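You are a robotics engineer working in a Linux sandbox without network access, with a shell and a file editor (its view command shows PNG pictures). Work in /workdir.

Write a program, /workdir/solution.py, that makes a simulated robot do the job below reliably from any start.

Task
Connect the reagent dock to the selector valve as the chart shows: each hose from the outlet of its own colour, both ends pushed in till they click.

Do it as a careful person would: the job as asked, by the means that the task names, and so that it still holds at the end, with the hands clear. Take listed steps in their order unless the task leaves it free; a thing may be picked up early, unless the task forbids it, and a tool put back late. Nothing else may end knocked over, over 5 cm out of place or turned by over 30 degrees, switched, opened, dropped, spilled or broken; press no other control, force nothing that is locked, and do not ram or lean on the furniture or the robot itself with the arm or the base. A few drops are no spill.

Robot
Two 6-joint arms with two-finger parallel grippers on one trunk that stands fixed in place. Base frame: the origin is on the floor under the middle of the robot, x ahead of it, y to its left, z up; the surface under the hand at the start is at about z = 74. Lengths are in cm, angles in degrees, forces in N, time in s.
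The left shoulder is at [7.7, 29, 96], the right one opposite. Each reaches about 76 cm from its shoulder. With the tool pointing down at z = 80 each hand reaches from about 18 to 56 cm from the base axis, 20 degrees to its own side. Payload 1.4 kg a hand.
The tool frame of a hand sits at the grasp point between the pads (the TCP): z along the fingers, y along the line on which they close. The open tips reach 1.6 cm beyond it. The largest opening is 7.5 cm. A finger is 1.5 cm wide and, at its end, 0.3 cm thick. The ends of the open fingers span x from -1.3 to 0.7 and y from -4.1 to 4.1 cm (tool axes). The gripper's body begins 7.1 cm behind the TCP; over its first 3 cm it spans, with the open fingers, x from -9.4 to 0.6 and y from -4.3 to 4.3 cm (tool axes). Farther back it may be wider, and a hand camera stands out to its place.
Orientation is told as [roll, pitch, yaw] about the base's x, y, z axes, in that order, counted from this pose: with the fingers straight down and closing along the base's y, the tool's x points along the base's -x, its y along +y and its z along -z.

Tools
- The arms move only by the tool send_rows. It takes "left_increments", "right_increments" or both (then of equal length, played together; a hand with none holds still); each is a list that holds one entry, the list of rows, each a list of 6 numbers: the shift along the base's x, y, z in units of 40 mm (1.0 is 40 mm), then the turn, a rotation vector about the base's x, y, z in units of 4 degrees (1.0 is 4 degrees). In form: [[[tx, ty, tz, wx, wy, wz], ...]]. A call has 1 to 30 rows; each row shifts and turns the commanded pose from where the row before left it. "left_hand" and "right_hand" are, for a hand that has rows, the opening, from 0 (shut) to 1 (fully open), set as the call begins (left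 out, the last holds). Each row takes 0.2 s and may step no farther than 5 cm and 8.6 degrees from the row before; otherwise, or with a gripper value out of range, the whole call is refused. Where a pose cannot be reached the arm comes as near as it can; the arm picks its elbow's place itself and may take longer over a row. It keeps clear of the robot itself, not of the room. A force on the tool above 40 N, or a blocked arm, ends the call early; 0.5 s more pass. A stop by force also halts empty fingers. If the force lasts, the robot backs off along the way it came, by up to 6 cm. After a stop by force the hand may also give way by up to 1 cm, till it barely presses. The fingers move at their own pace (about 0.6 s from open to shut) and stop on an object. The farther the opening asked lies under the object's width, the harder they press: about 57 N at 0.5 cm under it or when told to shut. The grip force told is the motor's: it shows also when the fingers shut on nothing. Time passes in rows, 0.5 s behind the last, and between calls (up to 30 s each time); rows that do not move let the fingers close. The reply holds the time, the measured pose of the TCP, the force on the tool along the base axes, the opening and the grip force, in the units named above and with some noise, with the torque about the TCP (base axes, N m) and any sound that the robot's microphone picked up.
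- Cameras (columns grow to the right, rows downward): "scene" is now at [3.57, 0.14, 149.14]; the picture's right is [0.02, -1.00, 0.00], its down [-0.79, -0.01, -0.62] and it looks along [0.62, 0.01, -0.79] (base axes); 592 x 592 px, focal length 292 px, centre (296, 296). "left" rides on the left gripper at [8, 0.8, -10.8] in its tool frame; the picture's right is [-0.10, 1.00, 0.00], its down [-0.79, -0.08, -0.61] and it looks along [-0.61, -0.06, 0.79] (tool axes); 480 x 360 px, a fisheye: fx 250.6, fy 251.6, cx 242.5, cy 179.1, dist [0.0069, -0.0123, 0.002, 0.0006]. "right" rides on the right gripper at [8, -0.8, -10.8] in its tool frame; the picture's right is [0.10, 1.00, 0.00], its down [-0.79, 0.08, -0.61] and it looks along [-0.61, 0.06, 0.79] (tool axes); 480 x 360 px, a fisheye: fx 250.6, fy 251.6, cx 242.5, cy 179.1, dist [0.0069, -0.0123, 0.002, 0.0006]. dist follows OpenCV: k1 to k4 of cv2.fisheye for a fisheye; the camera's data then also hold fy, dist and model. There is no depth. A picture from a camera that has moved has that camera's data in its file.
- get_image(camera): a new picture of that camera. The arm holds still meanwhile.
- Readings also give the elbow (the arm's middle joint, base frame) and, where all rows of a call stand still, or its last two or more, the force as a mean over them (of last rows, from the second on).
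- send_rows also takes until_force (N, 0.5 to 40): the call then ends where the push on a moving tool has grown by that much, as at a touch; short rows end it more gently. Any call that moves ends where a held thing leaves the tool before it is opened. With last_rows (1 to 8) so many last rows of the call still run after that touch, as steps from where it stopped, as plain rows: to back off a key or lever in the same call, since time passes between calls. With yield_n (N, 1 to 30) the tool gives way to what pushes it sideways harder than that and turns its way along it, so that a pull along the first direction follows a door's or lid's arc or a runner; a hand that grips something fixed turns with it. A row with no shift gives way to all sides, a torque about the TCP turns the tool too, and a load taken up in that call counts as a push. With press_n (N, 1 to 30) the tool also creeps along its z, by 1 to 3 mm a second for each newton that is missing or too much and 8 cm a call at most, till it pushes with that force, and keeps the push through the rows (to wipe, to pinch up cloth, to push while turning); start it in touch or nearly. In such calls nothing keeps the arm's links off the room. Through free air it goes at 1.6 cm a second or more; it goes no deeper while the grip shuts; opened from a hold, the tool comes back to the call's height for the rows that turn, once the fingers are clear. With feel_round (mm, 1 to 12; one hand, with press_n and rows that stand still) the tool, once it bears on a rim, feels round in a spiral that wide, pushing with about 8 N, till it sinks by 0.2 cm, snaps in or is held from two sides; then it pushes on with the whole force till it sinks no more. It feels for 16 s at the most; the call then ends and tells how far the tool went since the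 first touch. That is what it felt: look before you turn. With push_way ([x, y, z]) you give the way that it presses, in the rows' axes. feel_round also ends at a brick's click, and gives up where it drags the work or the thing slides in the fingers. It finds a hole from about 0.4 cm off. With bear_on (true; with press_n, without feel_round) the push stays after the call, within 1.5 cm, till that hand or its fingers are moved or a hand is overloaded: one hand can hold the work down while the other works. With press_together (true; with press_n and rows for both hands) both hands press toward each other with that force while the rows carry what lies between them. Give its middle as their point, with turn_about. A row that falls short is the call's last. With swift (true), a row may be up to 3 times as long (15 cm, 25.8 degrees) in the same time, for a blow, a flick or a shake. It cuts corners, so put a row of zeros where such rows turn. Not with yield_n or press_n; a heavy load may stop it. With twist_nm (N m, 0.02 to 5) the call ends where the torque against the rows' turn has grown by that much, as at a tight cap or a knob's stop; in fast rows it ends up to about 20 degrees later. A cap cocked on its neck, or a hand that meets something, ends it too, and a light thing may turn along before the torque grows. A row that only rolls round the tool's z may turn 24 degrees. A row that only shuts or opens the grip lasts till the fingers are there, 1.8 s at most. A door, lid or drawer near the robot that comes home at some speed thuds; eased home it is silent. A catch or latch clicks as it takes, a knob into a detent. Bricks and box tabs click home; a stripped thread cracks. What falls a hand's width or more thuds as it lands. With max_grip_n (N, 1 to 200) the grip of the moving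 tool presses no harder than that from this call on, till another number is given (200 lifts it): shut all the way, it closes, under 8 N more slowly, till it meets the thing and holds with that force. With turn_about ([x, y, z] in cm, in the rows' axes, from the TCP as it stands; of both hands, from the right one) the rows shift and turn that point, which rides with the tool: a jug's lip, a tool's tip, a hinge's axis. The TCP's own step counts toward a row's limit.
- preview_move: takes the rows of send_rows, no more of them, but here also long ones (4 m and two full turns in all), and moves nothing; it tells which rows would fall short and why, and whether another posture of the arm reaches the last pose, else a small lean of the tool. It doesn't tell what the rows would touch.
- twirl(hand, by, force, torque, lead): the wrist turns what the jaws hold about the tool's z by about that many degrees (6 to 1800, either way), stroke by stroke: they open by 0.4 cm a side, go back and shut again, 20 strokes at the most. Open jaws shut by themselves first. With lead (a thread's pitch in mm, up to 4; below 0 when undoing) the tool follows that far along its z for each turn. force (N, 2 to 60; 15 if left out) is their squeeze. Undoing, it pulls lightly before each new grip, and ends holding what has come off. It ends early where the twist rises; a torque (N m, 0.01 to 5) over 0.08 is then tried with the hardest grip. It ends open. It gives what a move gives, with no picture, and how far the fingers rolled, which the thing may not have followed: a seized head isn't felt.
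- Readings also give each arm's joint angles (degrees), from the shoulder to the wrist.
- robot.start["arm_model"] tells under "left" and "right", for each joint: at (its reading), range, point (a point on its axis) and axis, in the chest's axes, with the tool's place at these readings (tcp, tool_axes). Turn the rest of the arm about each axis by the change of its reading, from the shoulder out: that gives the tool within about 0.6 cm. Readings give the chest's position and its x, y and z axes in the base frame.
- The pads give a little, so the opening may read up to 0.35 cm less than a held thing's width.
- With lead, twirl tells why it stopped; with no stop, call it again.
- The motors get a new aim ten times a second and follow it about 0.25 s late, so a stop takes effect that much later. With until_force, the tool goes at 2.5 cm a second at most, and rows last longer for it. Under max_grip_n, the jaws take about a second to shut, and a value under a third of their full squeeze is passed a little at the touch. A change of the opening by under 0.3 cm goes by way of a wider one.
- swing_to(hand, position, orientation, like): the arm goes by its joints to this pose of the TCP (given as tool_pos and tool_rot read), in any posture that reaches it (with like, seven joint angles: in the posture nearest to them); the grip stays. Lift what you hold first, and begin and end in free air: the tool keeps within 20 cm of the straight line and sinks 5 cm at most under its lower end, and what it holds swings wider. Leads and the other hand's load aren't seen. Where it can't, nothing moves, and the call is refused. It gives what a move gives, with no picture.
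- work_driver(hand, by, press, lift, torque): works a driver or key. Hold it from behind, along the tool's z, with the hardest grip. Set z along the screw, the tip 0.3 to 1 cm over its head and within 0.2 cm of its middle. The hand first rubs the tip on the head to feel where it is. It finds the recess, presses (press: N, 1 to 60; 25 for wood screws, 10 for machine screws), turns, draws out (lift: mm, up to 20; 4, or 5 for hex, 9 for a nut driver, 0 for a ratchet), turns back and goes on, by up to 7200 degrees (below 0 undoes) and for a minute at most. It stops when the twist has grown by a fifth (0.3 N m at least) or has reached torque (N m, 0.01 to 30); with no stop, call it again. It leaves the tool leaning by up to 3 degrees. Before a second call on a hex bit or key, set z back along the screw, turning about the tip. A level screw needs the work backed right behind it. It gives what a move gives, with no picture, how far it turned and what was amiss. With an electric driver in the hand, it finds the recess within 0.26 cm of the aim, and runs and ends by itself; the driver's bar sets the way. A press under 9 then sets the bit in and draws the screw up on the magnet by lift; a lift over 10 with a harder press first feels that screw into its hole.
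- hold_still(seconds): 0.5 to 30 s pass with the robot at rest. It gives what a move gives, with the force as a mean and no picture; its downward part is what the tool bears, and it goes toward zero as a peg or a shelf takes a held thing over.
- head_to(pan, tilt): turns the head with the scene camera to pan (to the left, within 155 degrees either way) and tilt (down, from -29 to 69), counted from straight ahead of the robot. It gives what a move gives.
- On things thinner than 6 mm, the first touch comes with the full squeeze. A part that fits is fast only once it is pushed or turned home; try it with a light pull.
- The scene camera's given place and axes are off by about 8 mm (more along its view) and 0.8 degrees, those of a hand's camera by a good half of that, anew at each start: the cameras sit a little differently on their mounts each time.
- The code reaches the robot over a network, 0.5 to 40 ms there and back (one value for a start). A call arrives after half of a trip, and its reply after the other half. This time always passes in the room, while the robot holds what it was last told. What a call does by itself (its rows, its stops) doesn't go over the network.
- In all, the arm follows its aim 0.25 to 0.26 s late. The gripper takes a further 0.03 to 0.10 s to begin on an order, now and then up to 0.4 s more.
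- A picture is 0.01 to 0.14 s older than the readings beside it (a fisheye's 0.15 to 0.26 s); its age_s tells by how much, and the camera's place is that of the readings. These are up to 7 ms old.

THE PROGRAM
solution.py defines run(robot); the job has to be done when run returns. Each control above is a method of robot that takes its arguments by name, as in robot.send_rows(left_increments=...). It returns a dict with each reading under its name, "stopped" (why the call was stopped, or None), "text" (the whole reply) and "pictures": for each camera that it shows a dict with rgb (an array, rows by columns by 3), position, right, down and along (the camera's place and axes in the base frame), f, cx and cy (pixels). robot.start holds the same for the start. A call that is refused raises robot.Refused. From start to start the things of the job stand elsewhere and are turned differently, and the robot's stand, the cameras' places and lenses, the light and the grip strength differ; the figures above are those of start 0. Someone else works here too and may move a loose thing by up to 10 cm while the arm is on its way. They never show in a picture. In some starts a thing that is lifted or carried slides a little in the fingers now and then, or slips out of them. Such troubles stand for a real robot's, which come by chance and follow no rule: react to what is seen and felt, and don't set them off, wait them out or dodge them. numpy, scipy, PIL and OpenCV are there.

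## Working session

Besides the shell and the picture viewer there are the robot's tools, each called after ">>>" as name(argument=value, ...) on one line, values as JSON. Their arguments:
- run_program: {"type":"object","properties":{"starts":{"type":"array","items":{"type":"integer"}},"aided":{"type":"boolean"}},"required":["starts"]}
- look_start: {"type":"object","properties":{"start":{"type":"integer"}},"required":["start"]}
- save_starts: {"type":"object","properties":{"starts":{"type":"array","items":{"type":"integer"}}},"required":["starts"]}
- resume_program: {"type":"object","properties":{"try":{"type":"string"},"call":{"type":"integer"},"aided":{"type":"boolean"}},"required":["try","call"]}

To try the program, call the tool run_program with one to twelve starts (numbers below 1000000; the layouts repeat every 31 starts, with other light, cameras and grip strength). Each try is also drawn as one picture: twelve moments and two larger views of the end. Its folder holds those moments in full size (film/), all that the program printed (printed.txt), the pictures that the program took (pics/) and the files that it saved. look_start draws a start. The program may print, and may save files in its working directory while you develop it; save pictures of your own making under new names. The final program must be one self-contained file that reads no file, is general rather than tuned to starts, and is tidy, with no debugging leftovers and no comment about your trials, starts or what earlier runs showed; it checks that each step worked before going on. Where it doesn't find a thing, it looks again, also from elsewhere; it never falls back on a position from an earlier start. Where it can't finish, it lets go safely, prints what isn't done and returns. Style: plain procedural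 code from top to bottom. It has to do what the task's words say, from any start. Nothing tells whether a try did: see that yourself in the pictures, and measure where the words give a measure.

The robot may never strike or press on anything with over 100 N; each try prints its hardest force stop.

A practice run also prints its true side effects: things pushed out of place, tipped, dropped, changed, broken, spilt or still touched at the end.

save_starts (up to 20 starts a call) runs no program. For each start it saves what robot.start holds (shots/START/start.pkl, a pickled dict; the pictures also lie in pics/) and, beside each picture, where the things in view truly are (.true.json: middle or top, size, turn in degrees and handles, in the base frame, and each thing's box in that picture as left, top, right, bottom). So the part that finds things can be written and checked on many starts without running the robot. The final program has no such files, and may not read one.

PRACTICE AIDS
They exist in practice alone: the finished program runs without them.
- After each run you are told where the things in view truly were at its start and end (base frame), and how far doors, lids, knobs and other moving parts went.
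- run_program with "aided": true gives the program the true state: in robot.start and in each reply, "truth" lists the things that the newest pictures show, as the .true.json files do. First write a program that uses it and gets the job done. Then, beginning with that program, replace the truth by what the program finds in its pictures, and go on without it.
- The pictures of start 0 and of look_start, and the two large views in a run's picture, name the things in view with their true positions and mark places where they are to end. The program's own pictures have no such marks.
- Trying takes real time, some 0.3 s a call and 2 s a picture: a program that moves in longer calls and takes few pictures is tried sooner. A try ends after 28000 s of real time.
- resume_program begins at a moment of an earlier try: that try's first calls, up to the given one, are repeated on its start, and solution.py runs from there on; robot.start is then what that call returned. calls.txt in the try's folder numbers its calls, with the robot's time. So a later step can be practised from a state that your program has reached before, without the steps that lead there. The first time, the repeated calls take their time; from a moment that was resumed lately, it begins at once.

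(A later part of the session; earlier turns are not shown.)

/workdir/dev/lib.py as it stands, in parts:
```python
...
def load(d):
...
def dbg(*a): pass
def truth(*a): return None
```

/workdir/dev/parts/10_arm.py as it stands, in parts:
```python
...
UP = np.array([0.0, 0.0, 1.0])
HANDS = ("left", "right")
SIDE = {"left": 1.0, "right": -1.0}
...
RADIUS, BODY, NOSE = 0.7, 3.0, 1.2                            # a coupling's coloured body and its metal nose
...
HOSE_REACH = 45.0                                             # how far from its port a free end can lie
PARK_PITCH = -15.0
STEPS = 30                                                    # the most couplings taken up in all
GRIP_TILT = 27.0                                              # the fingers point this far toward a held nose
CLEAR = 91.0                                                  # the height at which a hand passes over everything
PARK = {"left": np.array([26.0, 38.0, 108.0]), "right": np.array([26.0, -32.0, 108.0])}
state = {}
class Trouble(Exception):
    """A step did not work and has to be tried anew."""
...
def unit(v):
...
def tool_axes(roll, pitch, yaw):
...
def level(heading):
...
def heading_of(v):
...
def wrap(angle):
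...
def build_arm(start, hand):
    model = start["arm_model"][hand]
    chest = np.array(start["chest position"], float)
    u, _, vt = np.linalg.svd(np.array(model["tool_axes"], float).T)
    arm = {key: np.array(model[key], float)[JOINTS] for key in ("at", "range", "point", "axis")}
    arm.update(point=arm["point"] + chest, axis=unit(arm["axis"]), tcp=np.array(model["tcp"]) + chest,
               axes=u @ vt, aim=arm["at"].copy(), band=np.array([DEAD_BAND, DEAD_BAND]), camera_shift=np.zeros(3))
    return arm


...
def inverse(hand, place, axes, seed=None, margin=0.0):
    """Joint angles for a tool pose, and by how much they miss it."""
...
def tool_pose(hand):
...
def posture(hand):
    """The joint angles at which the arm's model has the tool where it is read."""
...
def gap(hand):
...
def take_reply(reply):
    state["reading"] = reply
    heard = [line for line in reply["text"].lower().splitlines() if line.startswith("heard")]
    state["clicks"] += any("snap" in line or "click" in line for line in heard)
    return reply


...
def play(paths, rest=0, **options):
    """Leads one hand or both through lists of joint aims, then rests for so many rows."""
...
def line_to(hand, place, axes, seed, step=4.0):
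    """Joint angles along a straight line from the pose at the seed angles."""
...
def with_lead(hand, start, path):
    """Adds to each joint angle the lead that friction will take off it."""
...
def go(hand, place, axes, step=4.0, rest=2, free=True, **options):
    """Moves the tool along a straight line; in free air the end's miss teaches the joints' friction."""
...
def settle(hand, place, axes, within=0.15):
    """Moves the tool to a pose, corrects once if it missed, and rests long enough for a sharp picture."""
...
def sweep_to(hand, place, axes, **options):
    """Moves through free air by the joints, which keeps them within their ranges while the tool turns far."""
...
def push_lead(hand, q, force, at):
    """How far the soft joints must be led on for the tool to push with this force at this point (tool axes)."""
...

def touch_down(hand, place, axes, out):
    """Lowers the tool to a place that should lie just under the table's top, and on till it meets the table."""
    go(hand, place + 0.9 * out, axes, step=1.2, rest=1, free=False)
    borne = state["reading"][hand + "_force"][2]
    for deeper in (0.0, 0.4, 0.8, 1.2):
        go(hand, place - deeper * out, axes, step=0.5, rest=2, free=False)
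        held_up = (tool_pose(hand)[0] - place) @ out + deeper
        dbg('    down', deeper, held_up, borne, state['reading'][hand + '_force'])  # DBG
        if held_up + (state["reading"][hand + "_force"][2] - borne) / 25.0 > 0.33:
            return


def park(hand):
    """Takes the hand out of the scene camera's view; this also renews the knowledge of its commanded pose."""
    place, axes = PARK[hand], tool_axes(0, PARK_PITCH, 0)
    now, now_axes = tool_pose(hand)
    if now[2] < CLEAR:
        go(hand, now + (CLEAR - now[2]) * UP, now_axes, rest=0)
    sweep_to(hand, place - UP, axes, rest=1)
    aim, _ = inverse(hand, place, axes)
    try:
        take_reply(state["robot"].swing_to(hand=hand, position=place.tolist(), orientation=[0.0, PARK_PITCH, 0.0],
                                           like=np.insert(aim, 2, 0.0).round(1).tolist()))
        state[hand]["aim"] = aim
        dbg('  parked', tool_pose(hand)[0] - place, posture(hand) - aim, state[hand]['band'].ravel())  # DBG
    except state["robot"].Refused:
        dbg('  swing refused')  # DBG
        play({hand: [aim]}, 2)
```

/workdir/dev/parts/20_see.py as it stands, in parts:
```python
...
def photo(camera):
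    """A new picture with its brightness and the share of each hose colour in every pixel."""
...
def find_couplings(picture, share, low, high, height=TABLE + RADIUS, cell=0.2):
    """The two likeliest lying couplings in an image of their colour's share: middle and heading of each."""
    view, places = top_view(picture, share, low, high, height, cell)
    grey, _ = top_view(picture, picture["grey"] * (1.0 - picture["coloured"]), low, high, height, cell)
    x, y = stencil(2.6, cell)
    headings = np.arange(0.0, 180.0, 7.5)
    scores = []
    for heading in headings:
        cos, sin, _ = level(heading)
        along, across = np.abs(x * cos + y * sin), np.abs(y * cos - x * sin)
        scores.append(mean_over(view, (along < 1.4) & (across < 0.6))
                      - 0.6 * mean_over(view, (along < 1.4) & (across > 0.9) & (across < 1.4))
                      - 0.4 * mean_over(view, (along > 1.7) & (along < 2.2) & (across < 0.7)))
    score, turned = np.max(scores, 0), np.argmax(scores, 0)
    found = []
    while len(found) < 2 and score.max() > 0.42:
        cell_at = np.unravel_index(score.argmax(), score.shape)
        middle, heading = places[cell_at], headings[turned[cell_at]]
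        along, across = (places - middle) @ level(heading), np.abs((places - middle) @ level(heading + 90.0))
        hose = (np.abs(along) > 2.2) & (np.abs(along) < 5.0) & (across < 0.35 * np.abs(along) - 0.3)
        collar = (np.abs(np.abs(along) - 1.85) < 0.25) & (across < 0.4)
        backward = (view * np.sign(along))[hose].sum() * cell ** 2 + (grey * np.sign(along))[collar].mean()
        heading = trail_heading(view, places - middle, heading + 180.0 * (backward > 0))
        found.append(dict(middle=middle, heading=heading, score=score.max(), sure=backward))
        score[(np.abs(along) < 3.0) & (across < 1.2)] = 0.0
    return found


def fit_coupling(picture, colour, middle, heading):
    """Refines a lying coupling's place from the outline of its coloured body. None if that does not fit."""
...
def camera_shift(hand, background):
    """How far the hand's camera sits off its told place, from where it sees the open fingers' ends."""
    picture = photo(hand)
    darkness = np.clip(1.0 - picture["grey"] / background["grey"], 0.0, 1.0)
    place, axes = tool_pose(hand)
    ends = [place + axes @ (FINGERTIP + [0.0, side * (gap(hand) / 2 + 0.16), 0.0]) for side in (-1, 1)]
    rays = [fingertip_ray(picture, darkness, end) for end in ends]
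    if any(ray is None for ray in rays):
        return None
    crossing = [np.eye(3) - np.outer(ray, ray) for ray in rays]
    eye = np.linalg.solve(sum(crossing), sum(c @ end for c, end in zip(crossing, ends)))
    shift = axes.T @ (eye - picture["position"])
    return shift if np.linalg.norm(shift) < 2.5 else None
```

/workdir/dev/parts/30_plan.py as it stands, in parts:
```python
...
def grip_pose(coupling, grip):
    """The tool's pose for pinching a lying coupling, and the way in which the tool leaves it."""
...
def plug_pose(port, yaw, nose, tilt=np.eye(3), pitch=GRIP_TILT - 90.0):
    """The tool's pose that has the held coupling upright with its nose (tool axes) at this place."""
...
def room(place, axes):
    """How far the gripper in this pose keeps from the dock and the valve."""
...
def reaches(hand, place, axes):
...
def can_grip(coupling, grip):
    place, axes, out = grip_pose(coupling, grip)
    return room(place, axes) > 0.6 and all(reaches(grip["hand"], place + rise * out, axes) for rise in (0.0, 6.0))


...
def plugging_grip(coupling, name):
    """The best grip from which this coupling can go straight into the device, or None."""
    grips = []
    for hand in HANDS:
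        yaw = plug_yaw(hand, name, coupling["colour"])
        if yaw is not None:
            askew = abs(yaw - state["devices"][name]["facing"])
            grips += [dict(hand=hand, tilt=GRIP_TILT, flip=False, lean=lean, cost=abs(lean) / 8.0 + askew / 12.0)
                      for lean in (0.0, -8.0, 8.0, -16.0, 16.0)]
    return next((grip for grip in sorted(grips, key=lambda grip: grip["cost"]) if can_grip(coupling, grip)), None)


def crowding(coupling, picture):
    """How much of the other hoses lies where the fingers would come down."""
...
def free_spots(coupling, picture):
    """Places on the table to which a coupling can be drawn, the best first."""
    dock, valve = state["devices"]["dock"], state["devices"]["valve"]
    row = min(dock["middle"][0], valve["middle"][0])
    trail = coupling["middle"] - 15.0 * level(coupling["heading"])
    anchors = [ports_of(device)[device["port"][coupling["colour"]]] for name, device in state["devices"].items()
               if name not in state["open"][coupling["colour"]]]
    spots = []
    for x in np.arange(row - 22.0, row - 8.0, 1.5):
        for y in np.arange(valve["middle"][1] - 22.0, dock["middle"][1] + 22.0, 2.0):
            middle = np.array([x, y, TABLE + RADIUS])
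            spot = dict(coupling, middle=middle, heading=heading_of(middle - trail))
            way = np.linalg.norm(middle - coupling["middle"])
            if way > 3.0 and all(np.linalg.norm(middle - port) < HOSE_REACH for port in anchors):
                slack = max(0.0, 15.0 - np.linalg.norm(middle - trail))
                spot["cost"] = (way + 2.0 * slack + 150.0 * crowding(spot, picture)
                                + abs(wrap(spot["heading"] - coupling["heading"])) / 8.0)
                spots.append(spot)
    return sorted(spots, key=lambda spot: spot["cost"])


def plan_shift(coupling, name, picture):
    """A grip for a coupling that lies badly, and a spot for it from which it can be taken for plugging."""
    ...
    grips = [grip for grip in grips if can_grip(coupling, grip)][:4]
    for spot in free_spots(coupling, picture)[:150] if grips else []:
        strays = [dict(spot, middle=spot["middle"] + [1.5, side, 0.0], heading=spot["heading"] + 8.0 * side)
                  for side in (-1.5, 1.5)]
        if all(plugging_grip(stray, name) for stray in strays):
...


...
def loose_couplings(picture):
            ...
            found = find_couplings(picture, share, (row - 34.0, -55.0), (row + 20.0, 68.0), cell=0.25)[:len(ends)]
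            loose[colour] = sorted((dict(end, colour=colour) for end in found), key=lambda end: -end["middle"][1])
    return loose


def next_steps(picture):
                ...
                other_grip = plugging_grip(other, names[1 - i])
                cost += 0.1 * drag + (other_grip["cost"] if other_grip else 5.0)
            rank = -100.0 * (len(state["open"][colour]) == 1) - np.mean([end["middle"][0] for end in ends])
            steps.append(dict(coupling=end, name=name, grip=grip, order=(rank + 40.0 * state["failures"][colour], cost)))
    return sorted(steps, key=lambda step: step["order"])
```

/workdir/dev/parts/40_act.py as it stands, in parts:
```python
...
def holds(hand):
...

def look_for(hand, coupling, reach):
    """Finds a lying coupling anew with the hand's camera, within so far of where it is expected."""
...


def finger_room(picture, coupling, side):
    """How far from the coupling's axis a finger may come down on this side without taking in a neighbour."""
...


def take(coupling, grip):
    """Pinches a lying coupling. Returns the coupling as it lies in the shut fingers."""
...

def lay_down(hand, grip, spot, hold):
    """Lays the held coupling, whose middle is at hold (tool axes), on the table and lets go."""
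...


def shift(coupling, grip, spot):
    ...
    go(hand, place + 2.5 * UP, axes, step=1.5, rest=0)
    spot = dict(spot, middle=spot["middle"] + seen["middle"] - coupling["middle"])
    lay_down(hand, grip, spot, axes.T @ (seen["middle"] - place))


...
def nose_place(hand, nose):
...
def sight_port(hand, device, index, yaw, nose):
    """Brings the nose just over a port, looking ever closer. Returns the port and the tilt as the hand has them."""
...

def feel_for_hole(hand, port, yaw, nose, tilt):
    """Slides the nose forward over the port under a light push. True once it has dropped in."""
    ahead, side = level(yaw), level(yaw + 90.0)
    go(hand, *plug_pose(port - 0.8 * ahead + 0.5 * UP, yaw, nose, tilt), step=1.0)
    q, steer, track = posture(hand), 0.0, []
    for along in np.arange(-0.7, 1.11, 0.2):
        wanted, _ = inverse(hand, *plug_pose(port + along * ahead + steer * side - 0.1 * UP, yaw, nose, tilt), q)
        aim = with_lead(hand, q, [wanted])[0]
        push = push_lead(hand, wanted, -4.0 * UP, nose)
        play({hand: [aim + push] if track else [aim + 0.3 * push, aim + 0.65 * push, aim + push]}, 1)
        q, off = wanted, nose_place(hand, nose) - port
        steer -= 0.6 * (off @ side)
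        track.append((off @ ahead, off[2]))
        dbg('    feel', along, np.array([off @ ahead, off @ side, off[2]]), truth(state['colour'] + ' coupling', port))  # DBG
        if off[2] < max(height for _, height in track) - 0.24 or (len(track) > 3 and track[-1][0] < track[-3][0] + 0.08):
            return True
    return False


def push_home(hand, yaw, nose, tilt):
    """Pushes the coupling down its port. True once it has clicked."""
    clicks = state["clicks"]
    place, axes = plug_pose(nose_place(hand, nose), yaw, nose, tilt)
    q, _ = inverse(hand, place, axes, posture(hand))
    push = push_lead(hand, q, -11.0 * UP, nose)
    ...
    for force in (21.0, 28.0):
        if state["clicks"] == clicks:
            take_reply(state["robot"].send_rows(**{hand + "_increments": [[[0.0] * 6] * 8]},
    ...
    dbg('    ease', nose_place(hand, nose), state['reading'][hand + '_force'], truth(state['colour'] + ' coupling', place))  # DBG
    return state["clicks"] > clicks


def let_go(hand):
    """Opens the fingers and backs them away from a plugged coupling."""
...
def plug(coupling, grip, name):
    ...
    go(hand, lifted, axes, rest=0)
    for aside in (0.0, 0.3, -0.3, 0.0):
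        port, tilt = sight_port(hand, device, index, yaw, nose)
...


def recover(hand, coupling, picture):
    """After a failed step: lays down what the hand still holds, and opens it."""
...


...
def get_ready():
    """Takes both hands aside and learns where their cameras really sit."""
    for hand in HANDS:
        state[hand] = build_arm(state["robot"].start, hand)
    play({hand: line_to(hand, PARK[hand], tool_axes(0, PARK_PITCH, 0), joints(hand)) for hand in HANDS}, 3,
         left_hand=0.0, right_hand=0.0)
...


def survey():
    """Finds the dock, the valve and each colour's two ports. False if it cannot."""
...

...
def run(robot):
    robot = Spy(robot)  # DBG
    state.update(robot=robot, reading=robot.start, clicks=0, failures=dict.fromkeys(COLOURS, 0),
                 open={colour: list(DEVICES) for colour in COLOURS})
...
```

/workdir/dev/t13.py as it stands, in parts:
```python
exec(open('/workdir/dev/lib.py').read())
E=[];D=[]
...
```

```bash
cd /workdir && python3 - <<'E'
def sub(f,a,b,new):
    s=open(f).read(); i=s.index(a); j=s.index(b,i) if b else len(s); open(f,'w').write(s[:i]+new+s[j:])
def rep(f,a,b):
    s=open(f).read(); assert a in s,a; open(f,'w').write(s.replace(a,b))
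A='dev/parts/10_arm.py'; B='dev/parts/20_see.py'; P='dev/parts/30_plan.py'; C='dev/parts/40_act.py'
# --- seeing
rep(B,'''        backward = (view * np.sign(along))[hose].sum() * cell ** 2 + (grey * np.sign(along))[collar].mean()
''','''        backward = ((view * np.sign(along))[hose].sum() * cell ** 2 + (grey * np.sign(along))[collar].mean()
                    + 0.3 * unit((places - middle)[view > 0.2].mean(0)) @ level(heading))
''')
rep(B,'side * (gap(hand) / 2 + 0.16)','side * (gap(hand) / 2 + 0.27)')
rep(B,'''    shift = axes.T @ (eye - picture["position"])
    return shift if np.linalg.norm(shift) < 2.5 else None''','''    shift = axes.T @ (eye - picture["position"])
    miss = max(np.linalg.norm(c @ (end - eye)) for c, end in zip(crossing, ends))
    dbg('  tips miss', miss)  # DBG
    return shift if np.linalg.norm(shift) < 2.5 and miss < 0.13 else None''')
# --- arm
rep(A,'camera_shift=np.zeros(3))','camera_shift=np.zeros(3),\n               port_miss=np.array([-0.3, 0.0]), plugged=0)')
rep(A,'STEPS = 30 ','STEPS = 40 ')
sub(A,'def touch_down(','def park(','''def touch_down(hand, place, axes, out):
    """Lowers the tool to a place that should lie just under the table's top, and on till it meets something."""
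    height = (tool_pose(hand)[0] - place) @ out
    borne = None
    for above in [*np.arange(0.7, height - 0.4, 1.0)[::-1], 0.0, -0.4, -0.8, -1.2]:
        go(hand, place + above * out, axes, step=0.6, rest=1, free=False)
        force = state["reading"][hand + "_force"][2]
        held_up = (tool_pose(hand)[0] - place) @ out - above
        dbg('    down', above, held_up, state['reading'][hand + '_force'])  # DBG
        if held_up + (force - (force if borne is None else borne)) / 25.0 > (0.35 if above <= 0 else 1.0):
            return
        borne = force if borne is None else borne


''')
# --- planning
rep(P,'''    return room(place, axes) > 0.6 and all(reaches(grip["hand"], place + rise * out, axes) for rise in (0.0, 6.0))''',
'''    return (room(place, axes) > 0.8 + 0.7 * coupling.get("bumps", 0)
            and all(reaches(grip["hand"], place + rise * out, axes) for rise in (0.0, 6.0)))''')
rep(P,'for lean in (0.0, -8.0, 8.0, -16.0, 16.0)]','for lean in (0.0, -8.0, 8.0, -15.0, 15.0, -21.0, 21.0)]')
sub(P,'            spot = dict(coupling, middle=middle, heading','    return sorted(spots','''            way = np.linalg.norm(middle - coupling["middle"])
            if way > 2.5 and all(np.linalg.norm(middle - port) < HOSE_REACH for port in anchors):
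                slack = max(0.0, 15.0 - np.linalg.norm(middle - trail))
                for bend in (0.0, -18.0, 18.0):
                    spot = dict(colour=coupling["colour"], middle=middle, heading=heading_of(middle - trail) + bend)
                    spot["cost"] = (way + 2.0 * slack + 200.0 * crowding(spot, picture) + abs(bend) / 12.0
                                    + abs(wrap(spot["heading"] - coupling["heading"])) / 8.0)
                    spots.append(spot)
''')
rep(P,'np.arange(row - 22.0, row - 8.0, 1.5)','np.arange(row - 22.0, row - 7.5, 1.0)')
rep(P,'free_spots(coupling, picture)[:150]','free_spots(coupling, picture)[:400]')
rep(P,'middle=spot["middle"] + [1.5, side, 0.0], heading=spot["heading"] + 8.0 * side)','middle=spot["middle"] + [1.0, side, 0.0], heading=spot["heading"] + 6.0 * side)')
rep(P,'''            loose[colour] = sorted((dict(end, colour=colour) for end in found), key=lambda end: -end["middle"][1])
''','''            for end in found:
                end["colour"] = colour
                for note in state["notes"]:
                    if note["colour"] == colour and np.linalg.norm(note["middle"] - end["middle"]) < 1.2:
                        end.update(note)
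            loose[colour] = sorted(found, key=lambda end: -end["middle"][1])
''')
rep(P,'cost += 0.1 * drag','cost += 0.4 * drag')
rep(P,'rank + 40.0 * state["failures"][colour]','rank + 150.0 * (state["failures"][colour] // 3)')
# --- acting
sub(C,'def look_for(','def finger_room(','''def look_for(picture, coupling, reach):
    """Finds a lying coupling in a hand's picture, within so far of where it is expected. None if it is not there."""
    middle = coupling["middle"]
    found = find_couplings(picture, picture["share"][coupling["colour"]], middle - reach - 5.0, middle + reach + 5.0,
                           middle[2], 0.15)
    for near in sorted(found, key=lambda near: np.linalg.norm(near["middle"] - middle)):
        if np.linalg.norm(near["middle"] - middle) < reach:
            if reach < 2.0 and abs(wrap(near["heading"] - coupling["heading"])) > 90.0:
                near["heading"] += 180.0
            fitted = fit_coupling(picture, coupling["colour"], near["middle"], near["heading"])
            dbg('  look', fitted and (fitted['middle'], round(fitted['heading'])), 'score', near['score'], near['sure'], 'agree', state['fit'][1], 'true', truth(coupling['colour'] + ' coupling', middle))  # DBG
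            if fitted and (reach > 2.0 or abs(wrap(fitted["heading"] - coupling["heading"])) < 25.0):
                return dict(coupling, **fitted)
    return None


''')
sub(C,'def take(','def lay_down(','''def sight_coupling(coupling, grip):
    """Looks at a lying coupling from a little above and behind, where the fingers do not hide it."""
    hand = grip["hand"]
    place, axes, out = grip_pose(coupling, grip)
    back = -unit(axes[:, 0] * [1, 1, 0])
    view = place + 7.0 * out + grip["tilt"] / 9.0 * back
    if np.linalg.norm(tool_pose(hand)[0] - view) > 15.0:
        sweep_to(hand, view + (CLEAR - view[2]) * UP, axes, **{hand + "_hand": 0.45})
    for further in (0.0, 2.5):
        go(hand, view + further * (out + back), axes, rest=3)
        picture = photo(hand)
        seen = look_for(picture, coupling, 5.0)
        if seen:
            return seen, picture
    raise Trouble("the %s coupling is not where it was" % coupling["colour"])


def take(coupling, grip):
    """Pinches a lying coupling. Returns the coupling as it lies in the shut fingers."""
    hand, colour = grip["hand"], coupling["colour"]
    seen, picture = sight_coupling(coupling, grip)
    if abs(wrap(seen["heading"] - coupling["heading"])) > 12.0:
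        coupling = dict(coupling, heading=seen["heading"])
        if not can_grip(coupling, grip):
            state["notes"].append(coupling)
            raise Trouble("the %s coupling does not lie as it seemed to" % colour)
        if abs(wrap(seen["heading"] - heading_of(tool_pose(hand)[1][:, 0]) - 180.0 * grip["flip"])) > 35.0:
            go(hand, tool_pose(hand)[0] + (CLEAR - tool_pose(hand)[0][2]) * UP, tool_pose(hand)[1], rest=0)
            sweep_to(hand, tool_pose(hand)[0], grip_pose(coupling, grip)[1])
            seen, picture = sight_coupling(coupling, grip)
    for attempt in range(3):
        rooms = [finger_room(picture, seen, side) for side in (1.0, -1.0)]
        aside = (rooms[0] - rooms[1]) / 2.0 * level(seen["heading"] + 90.0)
        dbg('  rooms', rooms)  # DBG
        place, axes, out = grip_pose(seen, grip)
        go(hand, place + aside + 4.0 * out, axes, rest=0, **{hand + "_hand": sum(rooms) / 7.5})
        settle(hand, place + aside + 2.3 * out, axes, 0.35)
        seen = look_for(photo(hand), seen, 1.9) or seen
        place, axes, out = grip_pose(seen, grip)
        place = place + aside + (0.9 * np.tan(np.radians(abs(grip["lean"]))) - 0.15) * out
        if np.linalg.norm(np.cross(place - tool_pose(hand)[0], out)) > min(rooms) - RADIUS - 0.1:
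            settle(hand, place + 1.9 * out, axes, 0.25)
        touch_down(hand, place, axes, out)
        play({hand: []}, 2)
        there = look_for(photo(hand), seen, 1.9)
        off = grip_pose(there or seen, grip)[0] + aside - tool_pose(hand)[0]
        height, along, across = -off @ out, abs(off @ level(seen["heading"])), abs(off @ axes[:, 1])
        dbg('  off', height, along, across, bool(there))  # DBG
        if (height < 0.75 + 0.03 * abs(grip["lean"]) + 0.3 * attempt and across < 0.8
                and along < (0.45 if grip["tilt"] == GRIP_TILT else 0.8) and (there or attempt)):
            break
        go(hand, tool_pose(hand)[0] + 3.0 * out, axes, rest=0)
        if height > 2.0 or attempt == 2:
            state["notes"].append(dict(coupling, bumps=coupling.get("bumps", 0) + (height > 2.0)))
            raise Trouble("the fingers do not get down round the %s coupling" % colour)
        seen, picture = sight_coupling(there or seen, grip)
    play({hand: []}, 5, **{hand + "_hand": 0.0})
    seen = look_for(photo(hand), dict(there or seen, middle=(there or seen)["middle"] + aside), 1.9) if holds(hand) else None
    dbg('  gap', gap(hand))  # DBG
    if not seen:
        raise Trouble("the fingers did not get the %s coupling" % colour)
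    return seen


''')
rep(C,'''    spot = dict(spot, middle=spot["middle"] + seen["middle"] - coupling["middle"])
''','''    spot = dict(spot, middle=spot["middle"] + seen["middle"] - coupling["middle"])
''')
sub(C,'def feel_for_hole(','def push_home(','''def feel_for_hole(hand, port, yaw, nose, tilt):
    """Slides the nose forward over the place of a port under a light push. True once it has dropped in."""
    ahead, side = level(yaw), level(yaw + 90.0)
    start = port - 0.75 * ahead
    go(hand, *plug_pose(nose_place(hand, nose) * [1, 1, 0] + (port[2] + 0.9) * UP, yaw, nose, tilt), step=1.0, rest=0)
    settle(hand, *plug_pose(start + 0.5 * UP, yaw, nose, tilt), 0.3)
    q, lead, top = posture(hand), np.zeros(2), -np.inf
    for step, along in enumerate(np.r_[0.0, np.arange(0.0, 1.7, 0.2), 1.6, 1.6]):
        place = start + (along + lead[0]) * ahead + lead[1] * side - 0.1 * UP
        wanted, _ = inverse(hand, *plug_pose(place, yaw, nose, tilt), q)
        aim, push = with_lead(hand, q, [wanted])[0], push_lead(hand, wanted, -4.0 * UP, nose)
        play({hand: [aim + push] if step else [aim + 0.3 * push, aim + 0.65 * push, aim + push]}, 1)
        q, off = wanted, nose_place(hand, nose) - start
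        lead = np.clip(lead + 0.6 * np.array([along - off @ ahead, -off @ side]), [-0.3, -0.8], [1.5, 0.8])
        top = max(top, off[2])
        dbg('    feel', along, np.array([off @ ahead - .75, off @ side, off[2]]), truth(state['colour'] + ' coupling', port), lead)  # DBG
        if off[2] < top - 0.22 or along - off @ ahead > 1.0:
            return True
        if off @ ahead > 1.35:
            break
    return False


''')
rep(C,'''def push_home(hand, yaw, nose, tilt):
    """Pushes the coupling down its port. True once it has clicked."""
    clicks = state["clicks"]
''','''def push_home(hand, yaw, nose, tilt):
    """Pushes the coupling down its port till it clicks, and takes the push off again."""
''')
rep(C,'if state["clicks"] == clicks:','if not state["clicked"]:')
rep(C,'    return state["clicks"] > clicks\n','')
rep(A,'state["clicks"] += any(','state["clicked"] |= any(')
rep(C,'clicks=0, failures','clicked=False, notes=[], failures')
sub(C,'    for aside in (0.0, 0.3, -0.3, 0.0):','def recover(','''    arm, state["clicked"] = state[hand], False
    across = np.array([level(yaw), level(yaw + 90.0)])
    for offsets in ((0.0, 0.27, -0.27), (0.0, -0.5, 0.5, -0.2, 0.2)):
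        port, tilt = sight_port(hand, device, index, yaw, nose)
        for offset in offsets:
            if not holds(hand):
                raise Trouble("the %s coupling has slipped out" % colour)
            if feel_for_hole(hand, port + (arm["port_miss"] + [0.0, offset]) @ across, yaw, nose, tilt):
                miss = across @ (nose_place(hand, nose) - port)
                push_home(hand, yaw, nose, tilt)
            if state["clicked"]:
                arm["plugged"] += 1
                arm["port_miss"] += (np.clip(miss, -0.7, 0.7) - arm["port_miss"]) / (arm["plugged"] + 0.3)
                dbg('  plugged', miss, arm['port_miss'])  # DBG
                state["open"][colour].remove(name)
                let_go(hand)
                return
        go(hand, *plug_pose(nose_place(hand, nose) + 3.0 * UP, yaw, nose, tilt), step=1.5)
    raise Trouble("the %s coupling did not click into the %s" % (colour, name))


''')
sub(C,'    play({hand: line_to(hand, PARK[hand]','def survey(','''    unknown = list(HANDS)
    for pitch in (-65.0, -50.0, -35.0):
        play({hand: line_to(hand, np.array([42.0, 22.0 * SIDE[hand], 110.0]), tool_axes(0, pitch, 0), posture(hand))
              for hand in HANDS}, 4, left_hand=0.0, right_hand=0.0)
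        backgrounds = {hand: photo(hand) for hand in unknown}
        play({hand: [] for hand in HANDS}, 6, left_hand=1.0, right_hand=1.0)
        for hand, background in backgrounds.items():
            moved = camera_shift(hand, background)
            dbg('camera shift', hand, moved)  # DBG
            if moved is not None:
                state[hand]["camera_shift"] = moved
                unknown.remove(hand)
        if not unknown:
            break
    play({hand: line_to(hand, PARK[hand], tool_axes(0, PARK_PITCH, 0), posture(hand)) for hand in HANDS}, 2,
         left_hand=0.45, right_hand=0.45)


''')
rep(C,'"""Takes both hands aside and learns where their cameras really sit."""','"""Learns where the hands\' cameras really sit, and takes both hands aside."""')
rep('dev/lib.py','clicks=0','clicked=False,notes=[]')
E
dev/mk.sh; python3 dev/t13.py 021_start4 | awk '{print $2,$3,$(NF-2),$(NF-1),$NF}' | tr '\n' ';'; cat dev/t9.py; python3 - <<'E'
exec(open('/workdir/dev/lib.py').read())
L=load('021_start4')
for p in (-65,-50,-35): print(inverse('left',np.array([42.,22,110]),tool_axes(0,p,0)))
E
```

```text
built
9 green 139 17 -0.85;77 purple -125 -21 0.63;87 green 111 -2 -0.16;87 purple -107 37 1.22;87 orange -87 -8 0.22;102 purple -101 -9 1.14;149 green 112 -4 -0.33;465 green 125 -3 -0.12;-1.3226515743148752 [ 4.86 8.15 17.51];import sys,time; sys.path.insert(0,'dev')
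from lib import *
for s in (1,2,4,6,7,8,9,11,12,13,16,18):
    L=load(f'016_start{s}'); t0=time.time()
    state.update(failures=dict.fromkeys(COLOURS, 0), open={colour: list(DEVICES) for colour in COLOURS})
    p=develop(L[3][2]['pictures']['scene'])
    dock,valve=find_device(p,'dock'),find_device(p,'valve'); dock['port'],valve['port']=outlet_colours(p,dock),read_chart(p,dock); state['devices']=dict(dock=dock,valve=valve)
    S=next_steps(p); t1=time.time()
    print(s,' '.join('%s>%s:%s'%(k['coupling']['colour'][0],k['name'][0],'%s%d/%.1f'%(k['grip']['hand'][0],k['grip']['lean'],k['order'][1]) if k['grip'] else 'NONE') for k in S),round(t1-t0))
    for k in S:
        if not k['grip']:
            m=plan_shift(k['coupling'],k['name'],p); print('    ',k['coupling']['middle'],k['coupling']['heading'],m and (m[0],m[1]['middle'],round(m[1]['heading'])),round(time.time()-t1))
(array([ 19.32, -20.97, 116.43,  20.83, 107.45,   8.42]), 0.0003661908853403151)
(array([ 17.02,  -9.88,  97.69,  43.45, 102.96,  11.13]), 0.00014033680354889658)
(array([14.88,  3.87, 76.69, 65.34, 98.47, 12.28]), 0.00036346324838055767)
```

```bash
cd /workdir && python3 dev/t9.py | sed -E "s/'hand': //; s/'tilt': //; s/'flip': //; s/'lean': //; s/array//g; s/([0-9]\.[0-9])[0-9]+/\1/g; s/ +/ /g" | grep -v '>' 
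```

```text
 [42.0 28.7 74.7 ] 91.0 ({'left', 0.0, True, 0.0}, ([40.8, 31.8, 74.7]), 77) 1
 [34.8 33.5 74.7 ] 140.7 ({'left', 0.0, False, 0.0}, ([32.6, 32.2, 74.7]), 131) 1
 [ 45.1 -28.2 74.7 ] -82.3 ({'right', 0.0, False, 0.0}, ([ 36.6, -28.2, 74.7]), -96) 1
 [39.8 35.2 74.7 ] 99.3 ({'left', 0.0, True, 0.0}, ([38.6, 37.8, 74.7]), 84) 2
 [50.9 51.5 74.7 ] 77.2 ({'left', 0.0, True, 10.0}, ([35.2, 50.2, 74.7]), 115) 1
 [47.2 -3.5 74.7] -79.7 None 1
 [ 47.5 -27. 74.7] -86.3 ({'right', 0.0, True, 0.0}, ([ 45. , -28.6, 74.7]), -77) 1
 [43.6 35.2 74.7 ] 90.0 ({'left', 0.0, False, -20.0}, ([35.4, 43.2, 74.7]), 92) 1
 [ 50.3 -28. 74.7] -80.1 ({'right', 0.0, True, 0.0}, ([ 45.8, -31. , 74.7]), -78) 1
 [48.3 27.2 74.7 ] 86.1 ({'left', 0.0, False, -10.0}, ([45.8, 31. , 74.7]), 77) 1
 [47.8 49.5 74.7] -129.5 ({'left', 0.0, False, 0.0}, ([34.8, 47.6, 74.7]), -131) 3
 [43.0 -5.5 74.7 ] -90.1 None 3
 [49.4 45.7 74.7 ] 75.0 ({'left', 0.0, True, 0.0}, ([35.2, 46.4, 74.7]), 106) 1
```

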